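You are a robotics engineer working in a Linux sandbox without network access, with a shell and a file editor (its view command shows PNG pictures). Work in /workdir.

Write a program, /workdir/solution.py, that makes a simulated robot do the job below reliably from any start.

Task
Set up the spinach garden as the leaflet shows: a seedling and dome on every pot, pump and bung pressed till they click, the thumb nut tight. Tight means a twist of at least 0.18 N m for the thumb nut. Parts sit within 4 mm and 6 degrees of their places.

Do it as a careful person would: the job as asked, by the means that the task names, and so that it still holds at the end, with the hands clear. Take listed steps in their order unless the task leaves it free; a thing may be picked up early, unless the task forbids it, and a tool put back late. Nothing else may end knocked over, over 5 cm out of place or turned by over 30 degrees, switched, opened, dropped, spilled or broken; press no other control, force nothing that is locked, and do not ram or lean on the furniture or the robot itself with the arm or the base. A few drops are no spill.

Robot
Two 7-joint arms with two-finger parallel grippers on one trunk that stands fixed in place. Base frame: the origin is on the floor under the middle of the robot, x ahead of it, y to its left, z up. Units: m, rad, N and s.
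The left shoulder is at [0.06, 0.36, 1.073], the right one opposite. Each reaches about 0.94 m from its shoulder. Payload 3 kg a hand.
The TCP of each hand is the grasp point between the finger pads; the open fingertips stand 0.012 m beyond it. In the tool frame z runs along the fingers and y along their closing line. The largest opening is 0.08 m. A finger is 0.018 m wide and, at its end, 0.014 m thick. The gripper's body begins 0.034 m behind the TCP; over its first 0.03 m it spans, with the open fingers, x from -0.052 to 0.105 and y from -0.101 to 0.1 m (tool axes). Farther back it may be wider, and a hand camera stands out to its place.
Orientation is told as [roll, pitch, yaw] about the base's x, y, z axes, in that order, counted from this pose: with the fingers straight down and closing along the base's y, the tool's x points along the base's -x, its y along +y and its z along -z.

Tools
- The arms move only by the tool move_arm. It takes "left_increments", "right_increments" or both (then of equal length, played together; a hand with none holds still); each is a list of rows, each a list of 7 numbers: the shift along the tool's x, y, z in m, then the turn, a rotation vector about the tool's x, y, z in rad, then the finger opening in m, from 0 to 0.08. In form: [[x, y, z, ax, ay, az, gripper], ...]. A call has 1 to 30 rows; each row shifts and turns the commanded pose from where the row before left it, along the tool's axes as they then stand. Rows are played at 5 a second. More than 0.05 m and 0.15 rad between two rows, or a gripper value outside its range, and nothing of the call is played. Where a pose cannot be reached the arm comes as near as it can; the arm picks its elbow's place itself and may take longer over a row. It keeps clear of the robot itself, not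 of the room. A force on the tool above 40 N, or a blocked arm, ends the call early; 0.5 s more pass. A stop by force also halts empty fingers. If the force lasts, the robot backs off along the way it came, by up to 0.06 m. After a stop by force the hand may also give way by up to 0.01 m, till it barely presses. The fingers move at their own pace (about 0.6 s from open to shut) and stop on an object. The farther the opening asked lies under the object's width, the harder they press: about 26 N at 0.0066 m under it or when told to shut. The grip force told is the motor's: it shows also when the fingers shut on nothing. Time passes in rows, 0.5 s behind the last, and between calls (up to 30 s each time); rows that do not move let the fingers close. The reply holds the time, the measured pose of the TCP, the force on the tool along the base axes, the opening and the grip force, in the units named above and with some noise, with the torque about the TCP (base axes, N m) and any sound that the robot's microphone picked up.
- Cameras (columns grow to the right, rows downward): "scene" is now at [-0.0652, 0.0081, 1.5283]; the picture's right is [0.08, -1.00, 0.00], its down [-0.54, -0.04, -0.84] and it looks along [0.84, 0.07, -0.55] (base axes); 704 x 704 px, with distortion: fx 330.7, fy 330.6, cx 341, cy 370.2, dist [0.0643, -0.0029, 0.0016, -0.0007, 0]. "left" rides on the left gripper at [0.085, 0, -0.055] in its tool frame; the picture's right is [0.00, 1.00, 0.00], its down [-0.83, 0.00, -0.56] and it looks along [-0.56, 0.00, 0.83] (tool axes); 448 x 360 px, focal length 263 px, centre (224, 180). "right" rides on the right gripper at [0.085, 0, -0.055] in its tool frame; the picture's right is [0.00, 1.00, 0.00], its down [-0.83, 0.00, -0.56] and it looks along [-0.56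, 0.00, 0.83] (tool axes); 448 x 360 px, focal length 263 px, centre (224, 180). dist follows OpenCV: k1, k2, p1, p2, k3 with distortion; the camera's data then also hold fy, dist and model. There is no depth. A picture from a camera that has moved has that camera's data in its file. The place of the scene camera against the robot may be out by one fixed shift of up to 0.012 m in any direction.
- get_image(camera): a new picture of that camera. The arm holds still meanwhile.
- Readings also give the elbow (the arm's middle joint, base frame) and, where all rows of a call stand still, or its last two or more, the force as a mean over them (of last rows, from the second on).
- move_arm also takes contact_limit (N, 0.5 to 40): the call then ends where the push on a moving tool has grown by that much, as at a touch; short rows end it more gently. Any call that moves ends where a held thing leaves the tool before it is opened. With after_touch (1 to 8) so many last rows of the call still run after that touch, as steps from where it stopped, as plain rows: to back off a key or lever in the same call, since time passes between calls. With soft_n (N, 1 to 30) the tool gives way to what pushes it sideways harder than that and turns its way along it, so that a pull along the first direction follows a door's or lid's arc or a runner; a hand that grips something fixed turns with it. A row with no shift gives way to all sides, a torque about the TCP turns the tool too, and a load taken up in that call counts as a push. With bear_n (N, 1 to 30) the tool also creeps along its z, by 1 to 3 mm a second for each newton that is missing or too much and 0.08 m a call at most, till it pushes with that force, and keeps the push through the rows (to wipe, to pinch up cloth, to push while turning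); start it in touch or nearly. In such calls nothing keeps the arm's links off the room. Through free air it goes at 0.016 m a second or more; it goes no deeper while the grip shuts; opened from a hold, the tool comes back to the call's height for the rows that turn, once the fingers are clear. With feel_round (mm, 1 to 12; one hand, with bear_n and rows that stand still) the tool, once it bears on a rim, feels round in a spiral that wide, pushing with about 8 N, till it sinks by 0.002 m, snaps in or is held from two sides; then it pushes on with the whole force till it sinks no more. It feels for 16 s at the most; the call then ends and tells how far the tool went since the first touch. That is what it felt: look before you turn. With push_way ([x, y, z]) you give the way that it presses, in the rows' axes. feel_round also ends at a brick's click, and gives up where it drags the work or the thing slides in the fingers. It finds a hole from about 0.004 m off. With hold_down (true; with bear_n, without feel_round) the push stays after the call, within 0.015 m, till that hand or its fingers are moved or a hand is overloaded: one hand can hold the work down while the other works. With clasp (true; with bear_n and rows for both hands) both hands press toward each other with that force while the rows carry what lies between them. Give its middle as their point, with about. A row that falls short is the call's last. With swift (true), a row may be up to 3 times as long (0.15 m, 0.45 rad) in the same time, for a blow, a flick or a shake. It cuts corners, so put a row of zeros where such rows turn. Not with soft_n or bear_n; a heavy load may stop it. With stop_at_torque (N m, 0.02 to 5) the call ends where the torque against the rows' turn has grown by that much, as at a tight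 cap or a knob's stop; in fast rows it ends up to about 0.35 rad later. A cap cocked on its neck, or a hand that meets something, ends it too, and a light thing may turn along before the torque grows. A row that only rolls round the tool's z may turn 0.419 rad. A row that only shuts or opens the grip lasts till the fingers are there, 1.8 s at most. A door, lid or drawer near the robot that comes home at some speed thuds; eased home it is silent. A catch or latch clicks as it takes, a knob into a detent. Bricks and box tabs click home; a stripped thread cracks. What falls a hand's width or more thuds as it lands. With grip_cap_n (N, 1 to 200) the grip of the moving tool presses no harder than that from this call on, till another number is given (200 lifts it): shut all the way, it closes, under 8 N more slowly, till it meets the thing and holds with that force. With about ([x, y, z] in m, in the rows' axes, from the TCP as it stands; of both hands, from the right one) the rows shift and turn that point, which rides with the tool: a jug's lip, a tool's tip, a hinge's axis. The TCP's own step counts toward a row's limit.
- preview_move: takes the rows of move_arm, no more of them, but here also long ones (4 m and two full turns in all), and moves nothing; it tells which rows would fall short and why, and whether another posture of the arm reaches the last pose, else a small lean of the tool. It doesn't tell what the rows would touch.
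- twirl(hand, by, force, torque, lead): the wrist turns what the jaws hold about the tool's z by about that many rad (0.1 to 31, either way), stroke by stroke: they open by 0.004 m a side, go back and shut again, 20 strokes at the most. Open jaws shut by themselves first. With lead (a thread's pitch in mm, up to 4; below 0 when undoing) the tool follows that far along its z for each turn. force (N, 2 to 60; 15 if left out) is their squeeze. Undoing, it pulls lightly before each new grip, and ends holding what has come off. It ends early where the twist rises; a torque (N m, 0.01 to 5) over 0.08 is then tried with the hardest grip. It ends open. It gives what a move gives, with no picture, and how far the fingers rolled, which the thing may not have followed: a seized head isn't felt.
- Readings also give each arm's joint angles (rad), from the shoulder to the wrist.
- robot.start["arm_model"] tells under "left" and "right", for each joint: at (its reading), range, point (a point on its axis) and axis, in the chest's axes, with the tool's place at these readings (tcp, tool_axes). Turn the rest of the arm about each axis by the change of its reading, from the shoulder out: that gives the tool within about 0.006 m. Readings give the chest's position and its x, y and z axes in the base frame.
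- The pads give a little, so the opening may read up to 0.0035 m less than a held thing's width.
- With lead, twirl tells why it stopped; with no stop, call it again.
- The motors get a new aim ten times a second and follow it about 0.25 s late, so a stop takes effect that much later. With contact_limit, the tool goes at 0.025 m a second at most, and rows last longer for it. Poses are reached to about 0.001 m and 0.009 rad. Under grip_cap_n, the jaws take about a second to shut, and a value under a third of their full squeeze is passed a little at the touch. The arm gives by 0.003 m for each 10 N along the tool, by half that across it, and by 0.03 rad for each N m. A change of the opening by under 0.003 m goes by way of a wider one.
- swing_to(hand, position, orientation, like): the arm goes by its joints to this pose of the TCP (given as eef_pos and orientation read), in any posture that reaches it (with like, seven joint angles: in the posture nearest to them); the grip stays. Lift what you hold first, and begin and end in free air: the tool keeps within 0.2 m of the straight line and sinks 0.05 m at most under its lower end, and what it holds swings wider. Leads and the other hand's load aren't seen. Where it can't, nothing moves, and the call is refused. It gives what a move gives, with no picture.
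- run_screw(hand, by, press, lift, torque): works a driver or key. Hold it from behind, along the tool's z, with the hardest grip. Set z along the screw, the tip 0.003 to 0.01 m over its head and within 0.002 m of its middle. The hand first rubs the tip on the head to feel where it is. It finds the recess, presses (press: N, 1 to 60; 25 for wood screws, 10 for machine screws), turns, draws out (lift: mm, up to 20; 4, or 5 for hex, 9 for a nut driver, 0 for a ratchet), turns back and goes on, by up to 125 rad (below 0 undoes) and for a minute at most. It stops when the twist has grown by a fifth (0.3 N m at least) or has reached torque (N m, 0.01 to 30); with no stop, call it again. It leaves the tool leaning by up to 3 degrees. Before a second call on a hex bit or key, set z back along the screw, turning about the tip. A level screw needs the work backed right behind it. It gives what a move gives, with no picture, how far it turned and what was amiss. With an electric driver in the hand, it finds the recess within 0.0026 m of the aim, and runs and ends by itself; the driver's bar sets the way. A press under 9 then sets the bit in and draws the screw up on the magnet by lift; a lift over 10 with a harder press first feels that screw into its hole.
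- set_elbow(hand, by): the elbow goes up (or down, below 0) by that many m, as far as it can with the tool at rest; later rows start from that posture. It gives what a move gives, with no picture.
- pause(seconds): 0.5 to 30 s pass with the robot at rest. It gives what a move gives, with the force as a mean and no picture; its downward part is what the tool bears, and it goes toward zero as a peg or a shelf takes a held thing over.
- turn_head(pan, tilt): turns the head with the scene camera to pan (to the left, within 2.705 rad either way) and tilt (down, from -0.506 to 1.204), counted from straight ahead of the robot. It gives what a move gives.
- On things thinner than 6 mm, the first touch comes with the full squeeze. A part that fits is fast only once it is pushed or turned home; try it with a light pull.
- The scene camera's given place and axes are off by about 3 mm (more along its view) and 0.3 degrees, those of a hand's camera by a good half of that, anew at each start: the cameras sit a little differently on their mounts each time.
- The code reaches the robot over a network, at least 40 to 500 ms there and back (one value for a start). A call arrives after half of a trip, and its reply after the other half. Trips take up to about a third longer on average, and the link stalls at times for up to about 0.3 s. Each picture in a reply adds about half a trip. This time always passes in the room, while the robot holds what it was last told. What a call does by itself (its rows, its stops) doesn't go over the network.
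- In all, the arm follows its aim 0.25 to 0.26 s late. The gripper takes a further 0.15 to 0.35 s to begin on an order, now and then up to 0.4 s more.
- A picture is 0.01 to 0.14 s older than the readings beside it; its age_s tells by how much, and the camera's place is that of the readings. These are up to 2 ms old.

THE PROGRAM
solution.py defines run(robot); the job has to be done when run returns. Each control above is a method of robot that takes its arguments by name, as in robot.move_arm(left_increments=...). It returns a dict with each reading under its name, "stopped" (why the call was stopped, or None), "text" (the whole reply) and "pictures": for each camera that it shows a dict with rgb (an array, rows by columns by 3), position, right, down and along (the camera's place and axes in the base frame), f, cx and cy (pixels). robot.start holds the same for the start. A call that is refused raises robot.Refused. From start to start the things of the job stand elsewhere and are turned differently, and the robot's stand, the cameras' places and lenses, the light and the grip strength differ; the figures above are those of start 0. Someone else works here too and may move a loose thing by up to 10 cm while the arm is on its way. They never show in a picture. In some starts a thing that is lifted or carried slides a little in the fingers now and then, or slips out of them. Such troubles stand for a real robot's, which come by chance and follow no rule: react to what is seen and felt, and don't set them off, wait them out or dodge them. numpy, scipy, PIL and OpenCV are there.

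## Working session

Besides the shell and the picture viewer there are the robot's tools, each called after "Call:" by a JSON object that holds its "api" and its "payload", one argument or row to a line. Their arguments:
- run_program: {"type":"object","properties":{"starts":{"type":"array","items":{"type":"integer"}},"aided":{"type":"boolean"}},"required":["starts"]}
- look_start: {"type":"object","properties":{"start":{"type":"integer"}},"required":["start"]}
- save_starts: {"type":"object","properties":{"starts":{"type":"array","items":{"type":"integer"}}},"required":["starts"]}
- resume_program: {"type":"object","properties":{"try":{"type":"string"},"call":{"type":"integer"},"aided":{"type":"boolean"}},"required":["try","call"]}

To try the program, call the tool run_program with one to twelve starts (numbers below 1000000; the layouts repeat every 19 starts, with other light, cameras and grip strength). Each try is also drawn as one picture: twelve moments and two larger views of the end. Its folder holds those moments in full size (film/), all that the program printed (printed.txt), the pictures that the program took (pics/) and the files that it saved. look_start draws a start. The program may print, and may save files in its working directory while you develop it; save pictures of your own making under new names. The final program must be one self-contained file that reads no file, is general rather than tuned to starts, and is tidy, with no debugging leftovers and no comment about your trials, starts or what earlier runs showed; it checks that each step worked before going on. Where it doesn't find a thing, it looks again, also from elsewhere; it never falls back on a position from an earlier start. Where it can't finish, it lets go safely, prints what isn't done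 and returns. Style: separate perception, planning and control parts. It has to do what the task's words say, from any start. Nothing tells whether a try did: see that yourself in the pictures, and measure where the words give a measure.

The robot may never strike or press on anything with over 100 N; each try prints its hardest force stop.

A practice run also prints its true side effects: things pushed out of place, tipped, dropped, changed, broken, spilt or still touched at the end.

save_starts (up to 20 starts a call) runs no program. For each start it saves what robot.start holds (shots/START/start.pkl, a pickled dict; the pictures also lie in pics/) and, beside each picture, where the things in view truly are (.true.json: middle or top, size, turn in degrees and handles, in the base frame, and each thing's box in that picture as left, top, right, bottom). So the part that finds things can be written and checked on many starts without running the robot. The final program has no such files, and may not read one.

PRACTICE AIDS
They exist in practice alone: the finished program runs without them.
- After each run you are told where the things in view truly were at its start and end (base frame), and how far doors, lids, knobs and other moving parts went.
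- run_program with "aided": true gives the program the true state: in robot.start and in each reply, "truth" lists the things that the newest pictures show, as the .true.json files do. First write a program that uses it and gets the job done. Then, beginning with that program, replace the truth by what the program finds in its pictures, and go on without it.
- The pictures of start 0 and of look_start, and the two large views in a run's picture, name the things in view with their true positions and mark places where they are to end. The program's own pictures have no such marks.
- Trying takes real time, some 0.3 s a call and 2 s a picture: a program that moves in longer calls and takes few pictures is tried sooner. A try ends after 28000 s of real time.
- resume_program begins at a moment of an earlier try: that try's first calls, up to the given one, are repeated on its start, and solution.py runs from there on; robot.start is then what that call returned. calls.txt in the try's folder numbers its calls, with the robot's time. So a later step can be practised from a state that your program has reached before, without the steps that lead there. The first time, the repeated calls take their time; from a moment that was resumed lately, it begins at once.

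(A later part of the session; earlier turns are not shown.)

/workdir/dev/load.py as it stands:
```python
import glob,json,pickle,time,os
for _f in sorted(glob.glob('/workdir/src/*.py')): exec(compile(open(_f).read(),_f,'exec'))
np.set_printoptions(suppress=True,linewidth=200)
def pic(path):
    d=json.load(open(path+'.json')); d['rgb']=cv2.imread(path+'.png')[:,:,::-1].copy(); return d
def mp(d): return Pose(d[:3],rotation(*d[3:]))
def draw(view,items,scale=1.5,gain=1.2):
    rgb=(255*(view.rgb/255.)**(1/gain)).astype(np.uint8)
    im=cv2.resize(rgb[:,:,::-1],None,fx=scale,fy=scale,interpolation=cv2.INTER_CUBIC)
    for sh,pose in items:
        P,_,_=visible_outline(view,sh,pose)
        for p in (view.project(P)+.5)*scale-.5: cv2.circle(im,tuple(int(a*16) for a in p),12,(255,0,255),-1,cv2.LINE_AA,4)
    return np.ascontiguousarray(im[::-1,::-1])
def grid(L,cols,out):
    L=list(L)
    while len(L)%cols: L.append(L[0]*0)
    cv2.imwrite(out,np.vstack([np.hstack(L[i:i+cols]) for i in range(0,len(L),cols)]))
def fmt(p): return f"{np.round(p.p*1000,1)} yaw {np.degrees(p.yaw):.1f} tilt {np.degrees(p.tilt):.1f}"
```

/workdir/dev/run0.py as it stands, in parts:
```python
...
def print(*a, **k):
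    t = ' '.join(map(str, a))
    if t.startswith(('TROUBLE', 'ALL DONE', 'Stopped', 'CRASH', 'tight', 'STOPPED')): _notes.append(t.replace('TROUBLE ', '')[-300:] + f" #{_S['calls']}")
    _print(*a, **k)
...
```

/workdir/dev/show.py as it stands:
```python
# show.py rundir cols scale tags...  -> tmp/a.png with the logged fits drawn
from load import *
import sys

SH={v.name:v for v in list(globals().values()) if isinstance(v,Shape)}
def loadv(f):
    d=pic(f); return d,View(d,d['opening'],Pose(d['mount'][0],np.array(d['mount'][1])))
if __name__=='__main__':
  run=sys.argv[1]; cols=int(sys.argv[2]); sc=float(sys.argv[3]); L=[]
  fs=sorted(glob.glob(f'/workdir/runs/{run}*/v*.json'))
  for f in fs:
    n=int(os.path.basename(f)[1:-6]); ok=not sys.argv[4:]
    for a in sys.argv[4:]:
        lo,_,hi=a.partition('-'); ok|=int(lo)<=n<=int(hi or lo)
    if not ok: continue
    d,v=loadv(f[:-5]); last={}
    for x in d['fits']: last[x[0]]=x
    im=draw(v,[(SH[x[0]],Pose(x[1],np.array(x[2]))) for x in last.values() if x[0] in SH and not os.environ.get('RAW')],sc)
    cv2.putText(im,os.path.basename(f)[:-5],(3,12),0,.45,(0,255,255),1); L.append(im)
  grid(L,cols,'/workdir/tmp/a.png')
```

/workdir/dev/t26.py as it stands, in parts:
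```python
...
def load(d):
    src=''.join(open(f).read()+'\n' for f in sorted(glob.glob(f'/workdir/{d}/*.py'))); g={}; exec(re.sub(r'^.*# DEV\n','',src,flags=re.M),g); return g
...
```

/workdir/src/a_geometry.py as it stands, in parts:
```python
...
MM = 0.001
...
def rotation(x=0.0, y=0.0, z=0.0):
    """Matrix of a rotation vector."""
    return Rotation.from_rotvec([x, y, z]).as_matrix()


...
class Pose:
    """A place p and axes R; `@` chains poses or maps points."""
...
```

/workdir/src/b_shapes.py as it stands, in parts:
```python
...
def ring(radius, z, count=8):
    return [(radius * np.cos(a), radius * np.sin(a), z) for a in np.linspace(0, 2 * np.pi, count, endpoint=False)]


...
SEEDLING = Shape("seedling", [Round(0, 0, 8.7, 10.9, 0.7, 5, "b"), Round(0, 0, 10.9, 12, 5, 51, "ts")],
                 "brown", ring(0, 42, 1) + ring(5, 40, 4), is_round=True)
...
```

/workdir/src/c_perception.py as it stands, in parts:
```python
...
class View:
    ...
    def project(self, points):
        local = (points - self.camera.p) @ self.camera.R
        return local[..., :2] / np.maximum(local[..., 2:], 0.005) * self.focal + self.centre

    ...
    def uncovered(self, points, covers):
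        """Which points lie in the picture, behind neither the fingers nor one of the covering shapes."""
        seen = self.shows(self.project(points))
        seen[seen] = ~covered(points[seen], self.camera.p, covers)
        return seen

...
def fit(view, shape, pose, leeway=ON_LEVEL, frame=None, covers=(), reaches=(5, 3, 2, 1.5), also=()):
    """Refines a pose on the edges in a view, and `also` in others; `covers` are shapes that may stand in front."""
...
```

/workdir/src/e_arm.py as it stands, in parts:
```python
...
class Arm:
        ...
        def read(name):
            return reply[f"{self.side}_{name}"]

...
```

```bash
cd /workdir; cat src/d_planning.py
```

```text
# =============================================================================
# Planning
# =============================================================================

SHOULDERS = {"left": np.array([0.06, 0.36, 1.073]), "right": np.array([0.06, -0.36, 1.073])}
UPPER_ARM, FOREARM, FOREARM_KINK = 0.3266, 0.3928, 0.2116
WRIST_DEPTH, WRIST_OFFSET = 0.207, 0.088
EASY_STRETCH, FULL_STRETCH = 0.70, 0.715
TIP = 12 * MM           # from the TCP to the fingertips
FINGER_ROOM = 14 * MM   # by which the fingers open wider than a part
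WAY_MARGIN = 12 * MM    # kept under hand and part on their way
MOST_LEAN = 0.8         # of a tool that takes or sets down a fallen part
SKEW = 0.45             # by which closing fingers may turn a lying part
TOPPLED, UPSIDE_DOWN = 0.7, 2.5     # tilts between which a part lies


class Posture:
    """An arm with its elbow on top and its tool at a pose, or at each of an array of places."""

    def __init__(self, side, tool):
        fingers, base = tool.R[:, 2], tool @ (0, 0, -WRIST_DEPTH) - SHOULDERS[side]
        forearm = base * (1, 1, 0)
        for _ in range(3):
            hinge = unit(np.cross(forearm, fingers))
            wrist = base - WRIST_OFFSET * np.cross(fingers, hinge)
            stretch, ahead = np.linalg.norm(wrist, axis=-1, keepdims=True), unit(wrist * (1, 1, 0))
            fold = np.arccos(np.minimum((stretch ** 2 + FOREARM ** 2 - UPPER_ARM ** 2) / (2 * stretch * FOREARM), 1))
            slope = np.arcsin(wrist[..., 2:] / stretch) - fold - FOREARM_KINK
            forearm = np.cos(slope) * ahead + np.sin(slope) * (0, 0, 1)
        self.stretch, self.sideways = stretch[..., 0], np.cross((0, 0, 1), ahead)
        self.wrist, self.forearm = wrist + SHOULDERS[side], forearm
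        self.inward = hinge if side == "right" else -hinge
        self.twist = np.arccos(np.clip((self.sideways * hinge).sum(-1), -1, 1))
        self.bend = np.arccos(forearm @ fingers)
        self.roll = wrap(np.arctan2(np.cross(hinge, tool.R[:, 1]) @ fingers, hinge @ tool.R[:, 1]) + 0.8) - 0.8

    def is_sound(self, stretch):
        """Whether the joints are within their ranges, the wrist far from straight, and the forearm off the wall."""
        return ((self.stretch <= stretch) & (self.twist < 1.4) & (-3.45 < self.roll) & (self.roll < 1.95)
                & (self.bend > 0.33) & (self.wrist[..., 1] > WALL + 0.1))

    def wrist_points(self):
        """Points of the wrist, and of the forearm's fork that holds it from the inner side."""
        fork = self.wrist + 0.08 * self.inward
        return np.vstack([KNUCKLE + middle for middle in (self.wrist, fork, fork - 0.1 * self.forearm)])


def can_reach(side, tool):
    """Whether an arm can take a pose, with its hand clear of the wall."""
    return bool(Posture(side, tool).is_sound(FULL_STRETCH) and (tool @ hand_shape(WIDE_OPEN).hull)[:, 1].min() > WALL)


def arm_points(side, tool, opening, spare=0):
    """Points of the hand and the wrist in the frame of a tool at this pose."""
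    return np.vstack([hand_points(opening, spare), tool.inverse() @ Posture(side, tool).wrist_points()])


def lean_to_reach(side, point, yaw, least=0.0, most=0.5):
    """The smallest lean ahead with which the arm reaches a point at ease."""
    for lean in np.arange(least, most, 0.025):
        if Posture(side, tool_pose(point, yaw, lean)).stretch <= EASY_STRETCH:
            return float(lean)
    return most


def viewpoint(side, target, distance, yaw=0.0, lean=0.0):
    """Tool pose from which the hand camera has a point in its middle; leaning more if reach asks for it."""
    while True:
        camera = tool_pose((0, 0, 0), yaw, lean) @ CAMERA
        tool = tool_pose(np.asarray(target) - distance * camera.R[:, 2] - camera.p, yaw, lean)
        if yaw != 0 or lean > 0.5 or Posture(side, tool).stretch <= EASY_STRETCH:
            return tool
        lean += 0.05


class Relief:
    """Heights of the table and of all that stands on it, on a grid."""

    CORNER, CELL, CELLS = np.array([0.3, -0.8]), 2 * MM, np.array([450, 800])

    def __init__(self, things):
        self.exact = np.full(self.CELLS, TABLE)
        for shape, pose in things:
            points = pose @ shape.skin(1.4 * MM if shape.radius < 0.2 else 1.9 * MM)
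            np.maximum.at(self.exact, self.cells(points), points[:, 2])
        self.padded = cv2.dilate(self.exact, np.ones((5, 5)))

    def cells(self, points):
        index = np.clip(((points[..., :2] - self.CORNER) / self.CELL).astype(int), 0, self.CELLS - 1)
        return index[..., 0], index[..., 1]

    def depths(self, points, padded=False):
        """How far each point lies under the surface; `padded` makes all things 4 mm wider each side."""
        return (self.padded if padded else self.exact)[self.cells(points)] - points[..., 2]

    def clear_height(self, tool, body):
        """The lowest height at which a tool, with these points in its frame, is clear of everything."""
        return float(self.depths(tool.at_height(0) @ body, padded=True).max())

    def clear_heights(self, axes, body, xs, ys):
        """That height for a tool with given axes near each node of a grid."""
        points = body @ axes.T
        points = points[np.argsort(points[:, 2])]
        underside = points[np.unique(np.round(points[:, :2] / 0.008) @ (1000, 1), return_index=True)[1]]
        nodes = np.stack(np.meshgrid(xs, ys, [0.0], indexing="ij"), -1)
        return cv2.dilate(self.depths(nodes + underside, padded=True).max(-1), np.ones((3, 3)))

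    def crowding(self, side, tool, opening):
        """How much of the hand would meet something at this pose, and how much would come close."""
        points = tool @ arm_points(side, tool, opening)
        return [int((self.depths(points, padded) > 0).sum()) for padded in (False, True)]

    def rest(self, shape, pose, shifts=np.zeros((1, 3))):
        """The level shifts of a part, each with the rise or drop that sets it down on the surface."""
        points = pose @ shape.skin(shape.radius / 12)
        points = points[points[:, 2] <= np.median(points[:, 2])]
        points = points[:: max(1, len(points) // 150)]
        return np.c_[shifts[:, :2], self.depths(points + shifts[:, None] * (1, 1, 0)).max(1)]


def plan_route(side, start, goal, body, load, relief, floor):
    """Start, two corners and goal of a route that is short and low, and takes the load over clear ground.

    The hand turns between the two corners.
    """
    pitch, turn = 0.01, turn_stations(start, goal)[1][-1]
    xs = np.arange(0.46, 0.97, pitch)
    ys = np.arange(max(min(start.p[1], goal.p[1]) - 0.1, -0.56), max(start.p[1], goal.p[1]) + 0.1, pitch)
    x, y = np.meshgrid(xs, ys, indexing="ij")
    costs = []
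    for share in np.linspace(0, 1, 2 + int(turn / 0.4)):
        axes = turning(start, goal, share)
        heights = np.maximum(relief.clear_heights(axes, body, xs, ys) + WAY_MARGIN, floor)
        cost = heights - floor + 0.03 + 1.0 * (y + (body @ axes[1]).min() < WALL)
        cost += 0.5 * ~Posture(side, Pose(np.dstack([x, y, heights]), axes)).is_sound(EASY_STRETCH + 0.005)
        if len(load) and side == "right":
            outline = load @ axes.T * (1, 1, 0)
            cost += 0.15 * (relief.clear_heights(np.eye(3), outline, xs, ys) > TABLE + 0.03)
            cost += 0.3 * (x + outline[:, 0].mean() < TABLE_FRONT + 0.065)
        costs.append(cost)

    def leg(a, b, cost, least=0.0):
        points = a[..., None, :] + (np.arange(24)[:, None] + 0.5) / 24 * (b - a)[..., None, :]
        nodes = np.clip(np.round((points - (xs[0], ys[0])) / pitch).astype(int), 0, np.array(cost.shape) - 1)
        length = np.linalg.norm(b - a, axis=-1)
        return cost[nodes[..., 0], nodes[..., 1]].mean(-1) * np.maximum(length, least) + 4e-4 * (length > 0)

    corners = np.vstack([start.p[:2], goal.p[:2], np.dstack([x, y])[2::3, ::3].reshape(-1, 2)])
    total = (leg(corners[0], corners, costs[0])[:, None] + leg(corners, corners[1], costs[-1])
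             + leg(corners[:, None], corners, np.max(costs, axis=0), 0.04 * turn))
    return corners[[0, *np.unravel_index(total.argmin(), total.shape), 1]], turn


def plan_way(side, start, goal, opening, load, relief, floor):
    """Tool poses from over the start to over the goal, above `floor` only where the points of hand and load need it."""
    route, turn = plan_route(side, start, goal, np.vstack([hand_points(opening, 8), load]), load, relief, floor)
    poses = [start]
    for index, (a, b) in enumerate(zip(route, route[1:])):
        rows = int(np.ceil(max(np.linalg.norm(b - a) / 0.033, turn / 0.12 * (index == 1))))
        for share in np.linspace(0, 1, 4 * rows + 1)[1:]:
            poses.append(Pose([*(a + share * (b - a)), 0], turning(start, goal, np.clip(index - 1 + share, 0, 1))))
    needed, cruising, levels = [], [], np.linspace(floor, min(floor, goal.p[2]), 10)
    for pose in poses:
        stretch = Posture(side, Pose([pose.at_height(level).p for level in levels], pose.R)).stretch
        cruising.append(max(levels[stretch < EASY_STRETCH], default=levels[-1]))
        body = np.vstack([arm_points(side, pose.at_height(cruising[-1]), opening, 8), load])
        needed.append(relief.clear_height(pose, body) + WAY_MARGIN)
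    heights = np.maximum(ndimage.maximum_filter1d(needed, 9), cruising)[::4]
    heights = ndimage.grey_closing(np.r_[[start.p[2]] * 3, heights, [goal.p[2]] * 3], 3)[3:-3]
    heights = np.maximum(heights, np.minimum(np.maximum.accumulate(heights), goal.p[2]))
    return [pose.at_height(height) for pose, height in zip(poses[::4], heights)]


ANY_TURN = sorted(np.arange(-15, 17) * np.pi / 16, key=abs)
QUARTER_TURNS, HALF_TURNS, NO_TURN = [0.0, -QUARTER, QUARTER, np.pi], [0.0, np.pi], [0.0]


class Handling:
    """How a kind of part is held and set in. Lengths are given in mm.

    point: where the TCP goes, in the part's frame; width: the part's width there;
    yaw, lean: of the tool against the part; top: height that open fingers must clear;
    entry: how far over its seat the part first meets the rim of its place;
    hover: how far over its seat it is carried; play: how far off it may be and still go in;
    grips, seats: the turns of the part after which it can be held, and set in, the same way;
    squeeze: the most that the fingers may press on it, in N;
    waists: heights at which it can be held when it has fallen over; ends: those up to which it can be held lengthwise;
    wobble: the tilt from which it rights itself, in rad; 0 if it does not stand by itself.
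    """

    def __init__(self, side, point, width, yaw, lean, top, entry, hover, play,
                 grips=ANY_TURN, seats=ANY_TURN, squeeze=200, waists=(), ends=(), wobble=0.0):
        self.side, self.yaw, self.lean, self.squeeze, self.wobble = side, yaw, lean, squeeze, wobble
        self.point, self.width, self.top = np.array(point) * MM, width * MM, top * MM
        self.entry, self.hover, self.play = entry * MM, hover * MM, play * MM
        self.grips, self.seats, self.waists, self.ends = grips, seats, np.array(waists) * MM, np.array(ends) * MM
        self.opening = self.width + FINGER_ROOM


HANDLING = {
    PUMP: Handling("right", (0, 0, 43.5), 9.8, 0, 0, 44, 8, 85, 1.2, seats=HALF_TURNS,
                   waists=[25, 15], ends=[44, 30], wobble=0.5),
    DECK: Handling("left", (*DECK_HANDLE, 22), 11.4, -QUARTER, 0, 28, 10, 30, 0.8, HALF_TURNS, NO_TURN, wobble=1),
    STICK: Handling("right", (0, 0, 64.5), 18.4, 0, 0.15, 63, 50.5, 80, 0.9, waists=[65, 57, 25], ends=[63.5]),
    BUNG: Handling("right", (0, 0, 22), 33.4, 0, 0, 19, 8, 30, 0.9, waists=[22, 14, 9], ends=[19.5], wobble=0.55),
    POT: Handling("right", (0, 0, 49.3), 34.4, QUARTER, 0, 45, 32, 58, 2.0,
                  waists=[52, 48, 19, 12], ends=[45.5], wobble=0.3),
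    SEEDLING: Handling("right", (0, 0, 55.5), 24, QUARTER, 0, 70, 42, 62, 2.0, squeeze=12,
                       waists=[46, 30, 14], wobble=0.12),
    DOME: Handling("right", (0, 0, 40), 44.2, QUARTER, 0, 50, 10, 48, 1.2, squeeze=10,
                   waists=[38, 24, 12], ends=[50.5], wobble=0.4),
    POST: Handling("right", (0, 0, 174), 17.5, 0, 0.3, 205, 50, 95, 0.9, QUARTER_TURNS, QUARTER_TURNS,
                   waists=[168, 130, 95, 50, 15]),
    LAMP: Handling("left", (46, 0, 16), 32.1, 0, 0.1, 18, 16.5, 45, 1.2, NO_TURN, NO_TURN, wobble=1),
    NUT: Handling("right", (0, 0, 17), 28.8, 0, 0, 16, 11, 45, 1.0, waists=[17, 10, 5], ends=[16.5], wobble=0.55),
}

# Heights of the seats in the tank's frame, in mm.
PUMP_SEAT, DECK_SEAT, POST_SEAT = 8, LEDGE_HEIGHT, 26
BUNG_SEAT, STICK_SEAT, POT_SEAT = DECK_TOP - 7.8, DECK_TOP - 50.5, DECK_TOP - 32.2
SEEDLING_SEAT, DOME_SEAT, LAMP_SEAT = POT_SEAT + 3, POT_SEAT + 35.1, POST_SEAT + 175.4
NUT_SEAT = LAMP_SEAT + 18


class Step:
    """One part of the leaflet: its shape, which one of its kind, and its seat in the tank's frame."""

    def __init__(self, shape, place, height, number=0):
        self.shape, self.number, self.handling = shape, number, HANDLING[shape]
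        self.seat = upright(place[0] * MM, place[1] * MM, height * MM)
        self.girth = self.handling.width if shape in (DECK, LAMP) else np.ptp(shape.hull[:, 1])
        self.name = shape.name + (f" {number + 1}" if len(TRAY_PLACES.get(shape, ())) > 1 else "")


def leaflet_steps():
    """The parts in the order in which the leaflet has them fitted."""
    steps = [Step(PUMP, CRADLE, PUMP_SEAT), Step(DECK, (0, 0), DECK_SEAT),
             Step(STICK, STICK_HOLE, STICK_SEAT), Step(BUNG, BUNG_HOLE, BUNG_SEAT)]
    for shape, height in ((POT, POT_SEAT), (SEEDLING, SEEDLING_SEAT), (DOME, DOME_SEAT)):
        steps += [Step(shape, hole, height, number) for number, hole in enumerate(POT_HOLES)]
    return steps + [Step(POST, SOCKET, POST_SEAT), Step(LAMP, (SOCKET[0] - LAMP_HOLE[0], 0), LAMP_SEAT),
                    Step(NUT, SOCKET, NUT_SEAT)]


class Layout:
    """Where everything is thought to be: loose parts in the base frame, fitted ones on their seats."""

    def __init__(self, steps, tank, tray, deck):
        self.tank, self.tray, self.mat = tank, tray, deck
        self.loose = {step: self.home(step) for step in steps}
        self.fitted = []

    def home(self, step):
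        """Where the kit has a part laid out."""
        if step.shape is DECK:
            return self.mat
        if step.shape is LAMP:
            return (self.mat @ upright(0.152)).at_height(TABLE + LAMP_LEVEL)
        return self.tray @ upright(*np.array(TRAY_PLACES[step.shape][step.number]) * MM)

    def has(self, shape):
        return any(step.shape is shape for step in self.fitted)

    def tank_shape(self):
        return GARDEN if self.has(DECK) else TANK

    def parts(self, *but):
        """Shapes and poses of the loose parts, and of those fitted to the tank with its deck."""
        placed = {**self.loose, **{step: self.tank @ step.seat for step in self.fitted if step.shape is not DECK}}
        return [(step.shape, pose) for step, pose in placed.items() if step not in but]

    def things(self, *but):
        return self.parts(*but) + [(self.tank_shape(), self.tank), (BARE_TRAY, self.tray)]

    def relief(self, *but, others=()):
        leaves = [(LEAVES, pose) for shape, pose in self.parts(*but) if shape is SEEDLING]
        return Relief([*self.things(*but), *leaves, (MAT, self.mat), *others])

    def spare_places(self, step):
        """Level places where a part might be set down: on the tray, the nearest to its own first, and on the table."""
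        on_tray = [self.tray @ upright(x * MM, y * MM) for x in (10, 135, 203) for y in TRAY_COLUMNS]
        on_table = [self.work_place() @ upright(x, y) for x in (-0.01, 0.02, 0.18) for y in (0.0, -0.04, 0.04)]
        return sorted(on_tray, key=lambda place: apart(place, self.home(step))) + on_table

    def spots_to_search(self, step, hand):
        """Where to look for a part that has gone astray, given where the hand was when it was missed."""
        last, spots = self.loose[step].p, []
        lost = last if hand is None else hand.p
        for spot in (lost + np.clip((last - lost) / 2, -0.04, 0.04), last, self.tank.p, self.home(step).p):
            if all(np.hypot(*(spot - other)[:2]) > 0.08 for other in spots):
                spots.append(spot)
        return spots

    def work_place(self):
        """Where the tank is worked on: square, between tray and mat, and within reach of both hands."""
        tray_edge, mat_edge = (self.tray @ (0.03, 0.137, 0))[1], (self.mat @ (-0.05, -0.135, 0))[1]
        y = min((tray_edge + mat_edge) / 2, tray_edge + 0.150)
        return upright(self.tray.p[0] + 0.03, y, TABLE, (self.tray.yaw + self.mat.yaw) / 4)

    def tank_is_astray(self):
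        place = self.work_place()
        return apart(self.tank, place) > 0.04 or abs(self.tank.yaw - place.yaw) > 0.35

    def with_tank(self, place):
        other = copy.copy(self)
        other.tank = place
        return other

    def can_slide_tank(self, place, *but):
        """Whether the tank gets to a place without meeting a loose part or taking one along."""
        hulls = [pose @ step.shape.hull for step, pose in self.loose.items() if step not in but]
        points = np.vstack([self.tray.p, *hulls])
        return not any(TANK_BULK.fills(Pose(p, self.tank.R).inverse() @ points, 2 * MM).any()
                       for p in np.linspace(self.tank.p, place.p, 12))

    def roomier(self, *but):
        """Layouts in which the tank has been slid out of the way: ahead, or up to the table's edge."""
        work = self.work_place()
        places = [work @ upright(0.19), work.moved(x=TABLE_FRONT + 0.08 - work.p[0])]
        return [self.with_tank(place) for place in places
                if apart(place, self.tank) > 0.02 and self.can_slide_tank(place, *but)]

    def tank_hold(self, goal):
        """Where the left TCP enters and where it bears to slide the tank to a place, in the tank's frame;
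        and the least lean of the tool, which must not change while it holds the deck's handle."""
        if self.has(DECK):
            handle = MM * np.array([*DECK_HANDLE, DECK_TOP + 20])
            return handle, handle, max(lean_to_reach("left", tank @ handle, tank.yaw) for tank in (self.tank, goal))
        entry, bearing = (-100, -83) if goal.p[0] > self.tank.p[0] else (-40, -54)
        return MM * np.array([entry, 0, 68]), MM * np.array([bearing, 0, 68]), 0.0

    def uppermost(self):
        """The fitted parts on the deck that have nothing on them yet, and the lamp."""
        tops = {tuple(step.seat.p[:2]): step for step in self.fitted if step.shape not in (PUMP, DECK)}
        return list(tops.values())

    def review_poses(self):
        """Poses of the right hand from which its camera sees the whole garden."""
        high = 0.08 * self.has(POST)
        return [tool_pose(self.tank @ (x, y, z + high), yaw, lean) for x, y, z, yaw, lean in (
            (-0.05, 0, 0.22, 0.0, 0.3), (0.02, -0.12, 0.26, QUARTER, 0.0), (-0.05, 0.08, 0.2, 0.0, 0.2))]

    def parking(self, side):
        """Where a hand waits, clear of the other one; from there the right camera sees the tank."""
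        if side == "left":
            return tool_pose((self.mat.p[0] - 0.05, self.mat.p[1] + 0.06, TABLE + 0.25))
        return tool_pose(self.work_place().p + (0.03, -0.27, 0.29), QUARTER)


class Grasp:
    """A tool pose, the point of the part that it holds, the part's width there, and the opening that goes round it."""

    def __init__(self, tool, point, width, room=FINGER_ROOM, askew=False):
        self.tool, self.point, self.width, self.askew = tool, point, width, askew
        self.opening = min(width + room, WIDE_OPEN)

    def is_like(self, other, turn=0.3):
        return turn_between(self.tool, other.tool) < turn and apart(self.tool, other.tool) < 0.012


def awkwardness(side, tool, opening, relief):
    """What speaks against a tool pose, the weightiest first: out of reach, things in the way, things close by."""
    return [False, *relief.crowding(side, tool, opening)] if can_reach(side, tool) else [True, 0, 0]


def least_awkward(costs):
    """Index of the best choice; the first and natural one may have things close by."""
    return 0 if not any(costs[0][:-1]) else costs.index(min(costs))


def slant_of(grip):
    """The lean that has to be taken from a tool to have its part upright."""
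    return float(np.arctan2(grip.R[0, 2], -grip.R[2, 2]))


def is_endwise(grip):
    return abs(grip.R[1, 2]) > 0.7


def standing_grasps(how, part):
    """Grasps of a standing part: from above, or else leaning away from what is in the way."""
    point, slant = part @ how.point, part.R @ rotation(z=-part.yaw)
    for more, room, turn in itertools.product((0, 0.3, -0.3), (FINGER_ROOM, FINGER_ROOM / 2), how.grips):
        yaw = wrap(part.yaw + how.yaw + turn)
        lean = more + (lean_to_reach(how.side, point, yaw, how.lean, 0.45) if abs(yaw) < 0.8 else 0.0)
        yield Grasp(Pose(point, slant @ tool_pose(point, yaw, lean).R), how.point, how.width, room)


def closes_on(points, width):
    """Whether the pads would close to this width on a part, given by points in the tool frame."""
    pinched = points[(np.abs(points[:, 0]) < 8 * MM) & (points[:, 2] < TIP - 3 * MM)]
    return (len(pinched) > 0 and np.ptp(pinched[:, 1]) > width - 3 * MM
            and not hand_shape(round(width + 2 * MM, 3)).fills(points[::3], 0).any())


def fallen_grasps(step, part, relief):
    """Grasps of a toppled part: across it, first those that come most from its top end, so that it can be stood up;
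    then end to end; last askew, so that the closing fingers turn it."""
    how, shape, skin = step.handling, step.shape, step.shape.skin(1.4 * MM)
    toward, lies = np.arctan2(part.R[1, 2], part.R[0, 2]), part.tilt < UPSIDE_DOWN
    yaws = (toward, toward + np.pi) if lies else ANY_TURN[::2]
    tools = [tool_pose((0, 0, 0), yaw, lean) for yaw in yaws for lean in (-MOST_LEAN, -0.6, -0.3, 0.0, 0.25, 0.45)]
    tools.sort(key=lambda tool: round(tool.R[:, 2] @ part.R[:, 2], 2))
    holds = [(tool.R, z, np.abs(skin[:, 2] - min(z, how.top - 3 * MM)) < 1.5 * MM)
             for tool in tools for z in how.waists]
    holds += [(rotation(z=QUARTER) @ tool.R, end / 2, skin[:, 2] <= end) for tool in tools for end in how.ends if lies]
    rooms = [(0, FINGER_ROOM), (0, FINGER_ROOM / 2)] + [(-SKEW, 1.3 * FINGER_ROOM), (SKEW, 1.3 * FINGER_ROOM)] * lies
    for (skew, room), (axes, z, between) in itertools.product(rooms, holds):
        point = np.array([0, 0, z])
        tool, waist = Pose(part @ point, rotation(z=skew) @ axes), (skin[between] - point) @ part.R.T
        width, flank = np.ptp(waist @ axes[:, 1]) + 0.5 * MM, 0 if shape.is_round else np.abs(waist[:, 2]).max()
        rise = relief.depths(tool @ hand_points(width + room)).max() + 1.5 * MM
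        tool = tool.moved(z=np.clip(rise, 0, flank + 6.5 * MM))
        if closes_on(Pose(tool.p, axes).inverse() @ part @ skin, width):
            yield Grasp(tool, point, width, room, askew=skew != 0)


def plan_grasp(step, part, relief, failed=(), planned=None):
    """A grasp of a part from a side that is free, and unlike those that failed; None if it is out of reach.

    One that was planned before is kept unless another is much better.
    """
    how, choices, costs = step.handling, [], []
    for grasp in standing_grasps(how, part) if part.tilt < TOPPLED else fallen_grasps(step, part, relief):
        beyond, blocked, close = awkwardness(how.side, grasp.tool, grasp.opening, relief)
        weight = 0.5 if planned and grasp.is_like(planned, 0.1) else 1
        choices.append(grasp)
        failures = sum(map(grasp.is_like, failed))
        costs.append([beyond, failures, int(weight * blocked) + 3 * grasp.askew, int(weight * close)])
        if not any(costs[-1]) or not any(costs[0][:-1]):
            break
    return choices[least_awkward(costs)] if costs and not min(costs)[0] else None


def plan_clearing(step, layout, failed):
    """A place for the tank where it is less in the way of taking a part; None if moving it would not help."""
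    def obstruction(one):
        relief = one.relief(step)
        grasp = plan_grasp(step, one.loose[step], relief, failed)
        return relief.crowding(step.handling.side, grasp.tool, grasp.opening)[0] if grasp else np.inf

    now = obstruction(layout) if step.handling.side == "right" else 0
    return next((other.tank for other in layout.roomier() if now and obstruction(other) < now / 2), None)


def headroom(step, part):
    """How far the open fingers must rise from their grasp to be clear of a part."""
    return step.handling.top + TIP - step.handling.point[2] + 0.03 * np.sin(part.tilt)


def squared_grip(how, point, tool, part):
    """The part's pose in the tool frame once the pads have squared it and centred this point of it."""
    grip = tool.inverse() @ part
    if is_endwise(grip):
        across = np.sign(grip.R[1, 2]) * grip.R[:, 2]
    elif how.grips is ANY_TURN:
        across = (0, 1, 0) - grip.R[1, 2] * grip.R[:, 2]
    else:
        across = max((grip.R @ rotation(z=how.yaw + turn) @ (0, 1, 0) for turn in how.grips), key=lambda axis: axis[1])
    R = rotation(*np.cross(across, (0, 1, 0))) @ grip.R
    return Pose((grip @ point) * (1, 0, 1) - R @ point, R)


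def plan_seating(how, seat, grip, opening, relief):
    """A seat's pose, turned so that the hand that holds the part has room and reach; and whether it has."""
    choices = sorted((seat @ upright(yaw=turn) for turn in how.seats),
                     key=lambda place: abs(heading(place @ grip.inverse()) - how.yaw))
    costs = [awkwardness(how.side, choice @ grip.inverse(), opening, relief) for choice in choices]
    best = least_awkward(costs)
    return choices[best], not any(costs[best][:2]) and -grip.R[2, 2] > np.cos(MOST_LEAN + 0.05)


def ways_to_rest(step, grasp, grip):
    """Standing, lying, tipped over, or as it was taken: for each way the tool's lean that has its part so,
    and the leans from which the part would settle into it."""
    how, slant = step.handling, slant_of(grip)
    lying = np.copysign(lying_tilt(step.shape), slant) - slant
    ways = [(-slant, how.wobble)] * (how.wobble > 0) + [(lying, 0.3), (lying, 0.8)]
    for settled, wobble in ways * (not is_endwise(grip)) + [(-tool_angles(grasp.tool)[1], 0)]:
        leans = dict.fromkeys(settled - np.clip(settled, -play, play) for play in np.linspace(0, wobble, 4))
        yield settled, [lean for lean in leans if abs(lean) < MOST_LEAN + 0.05]


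def plan_setting_down(step, grasp, grip, layout, failed=()):
    """Where a held part can be set down so that it gets a better grip from there: the layout that has room for it,
    and its pose as it touches down and once it has settled."""
    how, shape = step.handling, step.shape
    if how.side == "left":
        return layout, layout.home(step), layout.home(step)

    def on(spot, yaw, lean):
        R = tool_pose((0, 0, 0), yaw, lean).R @ grip.R
        return Pose(spot.p - R @ shape.middle, R).at_height(spot.p[2] - (shape.hull @ R[2]).min())

    def is_free(hold):
        return hold is not None and not any(awkwardness(how.side, hold.tool, hold.opening + 2 * MM, relief)[:2])

    choices = [(one, one.relief(step)) for one in [layout, *layout.roomier(step)]]
    yaws = sorted(np.arange(-4, 9) * np.pi / 8, key=lambda yaw: abs(yaw - QUARTER))
    for settled, leans in ways_to_rest(step, grasp, grip):
        for (one, relief), lean, spot, yaw in itertools.product(choices, leans, layout.spare_places(step), yaws):
            place, rest = on(spot, yaw, lean), on(spot, yaw, settled)
            letting_go = Grasp(place @ grip.inverse(), None, max(step.girth, grasp.width))
            if (relief.depths(rest @ shape.hull, padded=True).max() < MM and is_free(letting_go)
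                    and not any(map(letting_go.is_like, failed))):
                lies = TOPPLED < rest.tilt < UPSIDE_DOWN
                if is_free(next(fallen_grasps(step, rest, relief), None) if lies else plan_grasp(step, rest, relief)):
                    return one, place, rest
    raise Trouble("there is no room to set it down")


def next_offset(misses, play):
    """Where a hole most likely is, from where it was thought to be, given the offsets at which it was missed."""
    steps = np.arange(-12, 13) * play / 3
    grid = np.array([(x, y) for x in steps for y in steps])
    chance = (1 + (grid ** 2).sum(1) / (1.5 * play) ** 2) ** -2.0
    for miss in misses:
        chance[np.linalg.norm(grid - miss, axis=1) < play] *= 0.1
    within = np.linalg.norm(grid[:, None] - grid, axis=2) < 0.8 * play
    return grid[np.argmax(within @ chance)]
```

```bash
cd /workdir; for s in 209 210 213; do echo == $s; grep -n -E "TRUE|TROUBLE|DROP|drop" runs/051_start$s/printed.txt | cut -c1-200 | head -30; done; python3 - <<'E'
import pickle,os
h=pickle.load(open('dev/hunts.pkl','rb'))
for d,st,views,p,R,m in h:
    if st.startswith('seed'): print(os.path.basename(d),st,views[:4],round(R[2][2],2),round(m,2))
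E
```

```text
== 209
38:TROUBLE pump DROPPED at 0.24
396:TROUBLE seedling 3 it does not sit in its place
451:TROUBLE seedling 4 DROPPED at 0.38
455:   TRUE spinach seedling [0.636, -0.345, 0.76] -35.0 88
463:   TRUE spinach seedling [0.636, -0.345, 0.76] -35.0 88
476:   TRUE spinach seedling [0.636, -0.345, 0.76] -35.0 88
496:   TRUE spinach seedling [0.636, -0.345, 0.76] -35.0 88
504:   TRUE spinach seedling [0.637, -0.345, 0.76] -35.0 88
508:   TRUE spinach seedling [0.637, -0.346, 0.775] -35.0 88
532:   TRUE spinach seedling [0.617, -0.301, 0.76] -179.0 88
539:   TRUE spinach seedling [0.617, -0.301, 0.76] -179.0 88
546:   TRUE spinach seedling [0.617, -0.301, 0.76] -178.0 88
550:   TRUE spinach seedling [0.617, -0.301, 0.774] -178.0 88
566:   TRUE spinach seedling [0.614, -0.378, 0.76] -1.0 88
573:   TRUE spinach seedling [0.614, -0.379, 0.76] 1.0 87
577:   TRUE spinach seedling [0.614, -0.379, 0.774] 1.0 87
585:   TRUE spinach seedling [0.658, -0.064, 0.868] -27.0 176
597:   TRUE spinach seedling [0.66, -0.066, 0.857] -27.0 177
607:   TRUE spinach seedling [0.663, -0.065, 0.857] -27.0 177
617:   TRUE spinach seedling [0.658, -0.06, 0.859] -27.0 177
625:   TRUE net pot [0.66, -0.066, 0.806] -76.0 5
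626:   TRUE spinach seedling [0.661, -0.069, 0.859] -27.0 177
636:   TRUE spinach seedling [0.658, -0.066, 0.859] -27.0 178
644:   TRUE spinach seedling [0.663, -0.062, 0.859] -27.0 178
652:   TRUE spinach seedling [0.66, -0.07, 0.86] -27.0 178
660:   TRUE net pot [0.661, -0.065, 0.806] -76.0 5
661:   TRUE spinach seedling [0.666, -0.065, 0.86] -27.0 179
669:   TRUE spinach seedling [0.656, -0.067, 0.86] -27.0 179
679:   TRUE spinach seedling [0.663, -0.068, 0.858] -27.0 178
687:   TRUE net pot [0.661, -0.067, 0.808] -76.0 8
== 210
39:TROUBLE pump DROPPED at 0.35
139:TROUBLE pump it is nowhere to be seen
188:TROUBLE pump it is nowhere to be seen
266:TROUBLE pump it is nowhere to be seen
396:TROUBLE pump it is nowhere to be seen
499:TROUBLE pump it is nowhere to be seen
604:TROUBLE pump it is nowhere to be seen
713:TROUBLE pump it is nowhere to be seen
863:TROUBLE pump it is nowhere to be seen
968:TROUBLE pump it is nowhere to be seen
990:pump DROPPED at 0.35 #24; pump it is nowhere to be seen #61; pump it is nowhere to be seen #80; pump it is nowhere to be seen #111; pump it is nowhere to be seen #164; pump it is nowhere to be see
== 213
38:TROUBLE pump DROPPED at 0.67
401:TROUBLE seedling 4 DROPPED at 0.72
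405:   TRUE spinach seedling [0.627, -0.241, 0.76] -156.0 88
413:   TRUE spinach seedling [0.627, -0.241, 0.76] -156.0 88
427:   TRUE spinach seedling [0.627, -0.241, 0.76] -156.0 88
435:   TRUE spinach seedling [0.627, -0.241, 0.761] -156.0 87
439:   TRUE spinach seedling [0.627, -0.241, 0.775] -156.0 87
449:   TRUE spinach seedling [0.617, -0.415, 0.76] 178.0 88
455:   TRUE spinach seedling [0.618, -0.415, 0.76] 178.0 88
459:   TRUE spinach seedling [0.617, -0.415, 0.775] 178.0 88
631:TROUBLE dome 4 DROPPED at 0.97
831:TROUBLE thumb nut DROPPED at 0.85
868:TROUBLE thumb nut the fingers did not close on it
934:TROUBLE thumb nut the fingers did not close on it
947:TROUBLE thumb nut the fingers did not close on it
960:TROUBLE thumb nut the fingers did not close on it
973:TROUBLE thumb nut the fingers did not close on it
986:TROUBLE thumb nut the fingers did not close on it
999:TROUBLE thumb nut the fingers did not close on it
1012:TROUBLE thumb nut the fingers did not close on it
1025:TROUBLE thumb nut the fingers did not close on it
1038:   TRUE grow light hood [0.684, -0.029, 0.947] -89.0 4
1040:   TRUE grow light hood [0.684, -0.029, 0.947] -89.0 4
1049:pump DROPPED at 0.67 #24; seedling 4 DROPPED at 0.72 #228; dome 4 DROPPED at 0.97 #346; thumb nut DROPPED at 0.85 #457; thumb nut the fingers did not close on it #472; thumb nut the fingers did n
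042_start121 seedling 3 ['v254r'] 1.0 0.83
043_start2 seedling 2 ['v226r', 'v228r'] 0.97 0.76
043_start5 seedling 2 ['v226r', 'v228r'] -0.02 0.7
043_start8 seedling 2 ['v296r', 'v298r'] -0.07 0.8
045_start14 seedling 1 ['v285r'] 1.0 0.83
045_start6 seedling 1 ['v333r', 'v335r'] 0.01 0.79
047_start200 seedling 2 ['v354r'] 1.0 0.9
047_start201 seedling 2 ['v388r', 'v390r'] 1.0 0.81
047_start203 seedling 2 ['v377r', 'v379r'] 0.15 0.84
047_start207 seedling 2 ['v470r'] 0.0 0.8
```

```bash
cd /workdir/dev; cat > t40.py <<'E'
# collect lying seedlings from logged fits
from show import *
import pickle
cases=[]
for d in sorted(glob.glob('/workdir/runs/0[345]*')):
    for f in sorted(glob.glob(d+'/v*r.json')):
        t=open(f).read()
        if '"seedling"' not in t: continue
        m=json.loads(t)
        fs=[x for x in m.get('fits',[]) if x[0]=='seedling' and abs(np.array(x[2])[2][2])<.5 and x[3]>.6]
        if not fs: continue
        x=max(fs,key=lambda x:x[3])
        cases.append((f[:-5],x[1],x[2],x[3]))
pickle.dump(cases,open('lying.pkl','wb')); print(len(cases))
import collections; print(collections.Counter(os.path.basename(os.path.dirname(c[0])) for c in cases))
E
python3 t40.py
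```

```text
78
Counter({'032_start104': 15, '045_start6': 12, '043_start8': 8, '043_start5': 7, '043_start2': 6, '047_start203': 6, '051_start209': 6, '047_start207': 5, '051_start211': 5, '051_start213': 5, '047_start201': 2, '051_start212': 1})
```

```bash
cd /workdir/dev; cat > t41.py <<'E'
from show import *
import pickle
cases=pickle.load(open('lying.pkl','rb'))
L=[]
for f,p,R,m in cases:
    d,v=loadv(f); pose=Pose(p,np.array(R))
    a,b=v.project(pose@np.array([[0,0,-.02],[0,0,.071]]))
    u=(b-a)/90; n=np.array([-u[1],u[0]])
    M=np.array([[u[0]/2,n[0]/2,a[0]-n[0]*22],[u[1]/2,n[1]/2,a[1]-n[1]*22]])
    im=cv2.warpAffine(v.rgb[:,:,::-1].copy(),M,(182,88),flags=cv2.INTER_CUBIC|cv2.WARP_INVERSE_MAP)
    cv2.putText(im,os.path.basename(os.path.dirname(f)).replace('_start',' ')+os.path.basename(f),(2,10),0,.35,(0,255,255),1)
    L.append(im)
grid(L,8,'/workdir/tmp/a.png')
E
python3 t41.py
```

```text
(no output)
```

View /workdir/tmp/a.png

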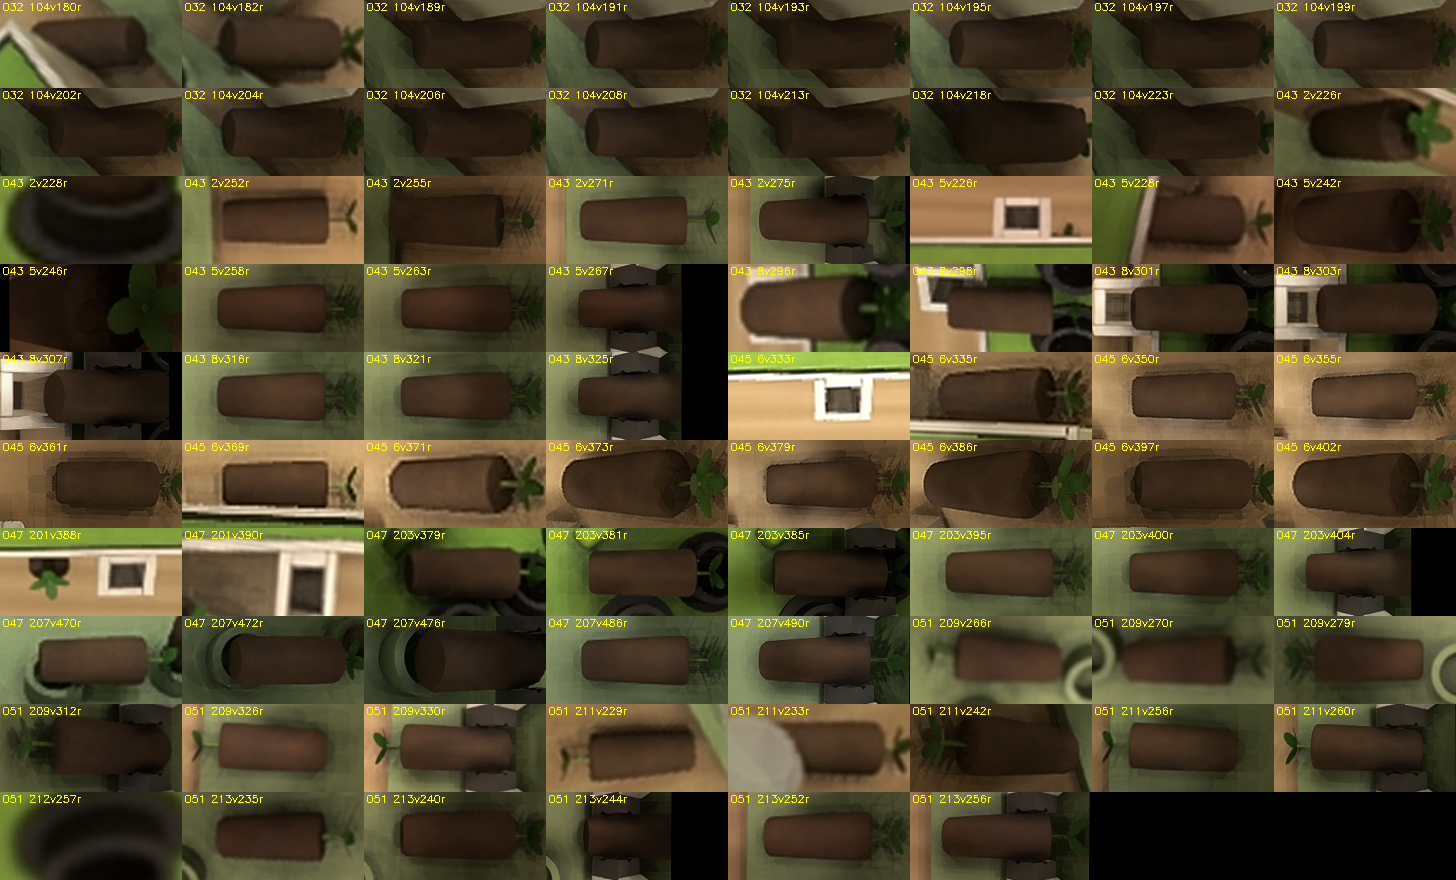

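```bash
cd /workdir/dev; cat > t42.py <<'E'
from show import *
import pickle
cases=pickle.load(open('lying.pkl','rb'))
PTS=MM*np.array([p for z in (56,59,62,65) for r in (0,3,6,9,12) for p in ring(r,z,12)])
def green(v,pose,covers=()):
    pts=pose@PTS
    px=np.round(v.project(pts[v.uncovered(pts,[*covers,(SEEDLING,pose)])])).astype(int)
    if len(px)<20: return None
    r,g,b=v.image[px[:,1],px[:,0]].T+8
    return np.array([np.percentile(np.log(g/r),90), np.percentile(np.log(g*g/r/b),90), np.mean(np.log(g/r))])
for f,p,R,m in cases:
    d,v=loadv(f); pose=Pose(p,np.array(R))
    flip=pose@Pose(2*SEEDLING.middle,rotation(y=np.pi))
    a,b=green(v,pose),green(v,flip)
    print(os.path.basename(os.path.dirname(f)),os.path.basename(f),None if a is None else a.round(2),None if b is None else b.round(2),None if a is None or b is None else (a-b).round(2), round(fit(v,SEEDLING,pose).match,2), round(fit(v,SEEDLING,flip).match,2))
E
python3 t42.py | grep -v 032_ 
```

```text
043_start2 v226r [ 0.26  1.01 -0.01] [ 0.02  0.46 -0.05] [0.24 0.56 0.04] 0.68 0.57
043_start2 v228r [0.17 1.05 0.13] [0.17 1.06 0.01] [ 0.   -0.01  0.12] 0.75 0.68
043_start2 v252r [-0.17  0.45 -0.23] [ 0.03  0.48 -0.01] [-0.2  -0.03 -0.22] 0.87 0.66
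043_start2 v255r [ 0.14  1.   -0.11] [ 0.02  0.52 -0.01] [ 0.12  0.47 -0.1 ] 0.65 0.56
043_start2 v271r [0.38 1.35 0.11] [ 0.02  0.42 -0.09] [0.35 0.93 0.2 ] 0.81 0.59
043_start2 v275r [0.34 1.24 0.12] [ 0.03  0.43 -0.15] [0.31 0.82 0.27] 0.86 0.58
043_start5 v226r [-0.15  0.21 -0.25] [-0.27  0.1  -0.27] [0.11 0.11 0.02] 0.76 0.73
043_start5 v228r [ 0.02  0.84 -0.2 ] [0.13 1.02 0.12] [-0.12 -0.19 -0.33] 0.75 0.62
043_start5 v242r [ 0.22  1.14 -0.07] [-0.34  0.15 -0.36] [0.57 0.99 0.3 ] 0.89 0.64
043_start5 v246r [0.24 1.18 0.07] None None 0.66 0.29
043_start5 v258r [0.24 1.15 0.04] [-0.03  0.36 -0.03] [0.27 0.78 0.07] 0.85 0.6
043_start5 v263r [0.2  1.09 0.01] [-0.03  0.36 -0.04] [0.23 0.73 0.04] 0.8 0.51
043_start5 v267r None [-0.03  0.39 -0.04] None 0.82 0.46
043_start8 v296r [0.4  1.44 0.19] [-0.19  0.16 -0.2 ] [0.59 1.28 0.38] 0.81 0.64
043_start8 v298r [0.21 0.95 0.1 ] [-0.05  0.15 -0.13] [0.26 0.8  0.23] 0.84 0.65
043_start8 v301r [0.31 1.18 0.07] [-0.08  0.1  -0.16] [0.4  1.07 0.23] 0.74 0.55
043_start8 v303r [0.32 1.12 0.04] [-0.09  0.1  -0.16] [0.41 1.03 0.2 ] 0.76 0.57
043_start8 v307r None [-0.09  0.1  -0.17] None 0.81 0.28
043_start8 v316r [0.25 0.98 0.11] [0.04 0.42 0.03] [0.21 0.57 0.08] 0.93 0.58
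043_start8 v321r [0.29 1.09 0.1 ] [0.04 0.43 0.03] [0.25 0.66 0.07] 0.7 0.52
043_start8 v325r None [0.04 0.45 0.03] None 0.81 0.52
045_start6 v333r [-0.18  0.17 -0.18] [-0.15  0.17 -0.18] [-0.03 -0.   -0.  ] 0.78 0.67
045_start6 v335r [ 0.16  1.03 -0.07] [-0.17  0.15 -0.19] [0.33 0.89 0.12] 0.94 0.75
045_start6 v350r [ 0.17  1.05 -0.1 ] [-0.18  0.15 -0.19] [0.36 0.9  0.09] 0.79 0.74
045_start6 v355r [ 0.16  1.03 -0.1 ] [-0.17  0.15 -0.18] [0.34 0.88 0.08] 0.83 0.73
045_start6 v361r [ 0.03  0.82 -0.2 ] [-0.24  0.18 -0.25] [0.27 0.64 0.05] 0.65 0.6
045_start6 v369r [-0.07  0.45 -0.15] [-0.2   0.18 -0.2 ] [0.12 0.28 0.05] 0.82 0.71
045_start6 v371r [ 0.23  1.1  -0.03] [-0.18  0.16 -0.19] [0.41 0.94 0.16] 0.99 0.78
045_start6 v373r [0.3  1.23 0.02] [-0.19  0.16 -0.21] [0.49 1.07 0.22] 0.87 0.52
045_start6 v379r [ 0.16  1.03 -0.13] [-0.17  0.14 -0.18] [0.34 0.89 0.05] 0.8 0.56
045_start6 v386r [ 0.27  1.23 -0.01] [-0.19  0.16 -0.21] [0.46 1.06 0.2 ] 0.64 0.63
045_start6 v397r [ 0.18  1.12 -0.11] [-0.24  0.17 -0.24] [0.42 0.95 0.13] 0.81 0.49
045_start6 v402r [ 0.29  1.24 -0.01] [-0.18  0.16 -0.2 ] [0.47 1.07 0.19] 0.84 0.65
047_start201 v388r [-0.08  0.17 -0.16] [-0.08  0.19 -0.2 ] [ 0.   -0.02  0.04] 0.64 0.69
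047_start201 v390r [-0.09  0.16 -0.19] [-0.1   0.13 -0.17] [ 0.01  0.03 -0.02] 0.55 0.67
047_start203 v379r [0.4  1.3  0.08] [0.21 1.13 0.2 ] [ 0.18  0.17 -0.11] 0.86 0.45
047_start203 v381r [0.31 1.13 0.06] [0.19 0.96 0.18] [ 0.12  0.17 -0.11] 0.83 0.59
047_start203 v385r [0.31 1.02 0.12] [0.2  1.12 0.18] [ 0.11 -0.1  -0.06] 0.91 0.63
047_start203 v395r [0.25 1.1  0.14] [0.05 0.45 0.04] [0.2  0.65 0.09] 0.86 0.62
047_start203 v400r [0.31 1.19 0.12] [0.05 0.45 0.04] [0.26 0.74 0.07] 0.81 0.58
047_start203 v404r None [0.05 0.47 0.04] None 0.92 0.54
047_start207 v470r [0.38 1.14 0.18] [0.11 0.45 0.1 ] [0.28 0.69 0.08] 0.85 0.57
047_start207 v472r [0.47 1.41 0.16] [0.12 0.6  0.1 ] [0.35 0.8  0.07] 0.84 0.51
047_start207 v476r [0.36 1.   0.08] [0.19 0.62 0.07] [0.17 0.38 0.  ] 0.8 0.28
047_start207 v486r [0.42 1.25 0.17] [0.08 0.41 0.08] [0.33 0.84 0.09] 0.89 0.69
047_start207 v490r [0.36 1.09 0.18] [0.09 0.41 0.08] [0.28 0.67 0.1 ] 0.82 0.49
051_start209 v266r [0.07 0.62 0.  ] [0.05 0.53 0.03] [ 0.02  0.09 -0.03] 0.78 0.56
051_start209 v270r [0.09 0.67 0.04] [0.03 0.47 0.01] [0.06 0.2  0.03] 0.83 0.59
051_start209 v279r [0.02 0.37 0.01] [0.28 1.11 0.13] [-0.26 -0.74 -0.12] 0.52 0.84
051_start209 v312r [ 0.02  0.48 -0.02] [0.29 1.08 0.08] [-0.27 -0.61 -0.1 ] 0.6 0.36
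051_start209 v326r [ 0.01  0.43 -0.  ] [ 0.07  0.63 -0.04] [-0.06 -0.2   0.04] 0.64 0.73
051_start209 v330r [0.04 0.51 0.01] [ 0.2   1.07 -0.07] [-0.17 -0.56  0.08] 0.77 0.8
051_start211 v229r [ 0.04  0.46 -0.14] [-0.17  0.34 -0.22] [0.21 0.12 0.08] 0.82 0.7
051_start211 v233r [-0.04  0.79 -0.19] [-0.04  0.13 -0.06] [ 0.    0.66 -0.12] 0.73 0.63
051_start211 v242r [ 0.06  0.49 -0.  ] [ 0.25  1.28 -0.07] [-0.19 -0.79  0.07] 0.66 0.68
051_start211 v256r [0.05 0.54 0.03] [0.11 0.73 0.02] [-0.06 -0.18  0.01] 0.65 0.72
051_start211 v260r [0.08 0.63 0.05] [0.34 1.3  0.  ] [-0.26 -0.67  0.04] 0.79 0.73
051_start212 v257r [0.16 1.05 0.13] [0.16 1.09 0.03] [ 0.   -0.04  0.1 ] 0.65 0.79
051_start213 v235r [0.17 0.92 0.06] [ 0.01  0.42 -0.  ] [0.15 0.5  0.06] 0.89 0.71
051_start213 v240r [0.31 1.17 0.03] [ 0.01  0.39 -0.  ] [0.3  0.78 0.04] 0.57 0.46
051_start213 v244r None [ 0.    0.41 -0.01] None 0.95 0.32
051_start213 v252r [0.17 0.87 0.06] [ 0.01  0.38 -0.1 ] [0.16 0.49 0.16] 0.84 0.66
051_start213 v256r [0.27 1.1  0.11] [ 0.01  0.38 -0.15] [0.27 0.71 0.26] 0.9 0.6
```

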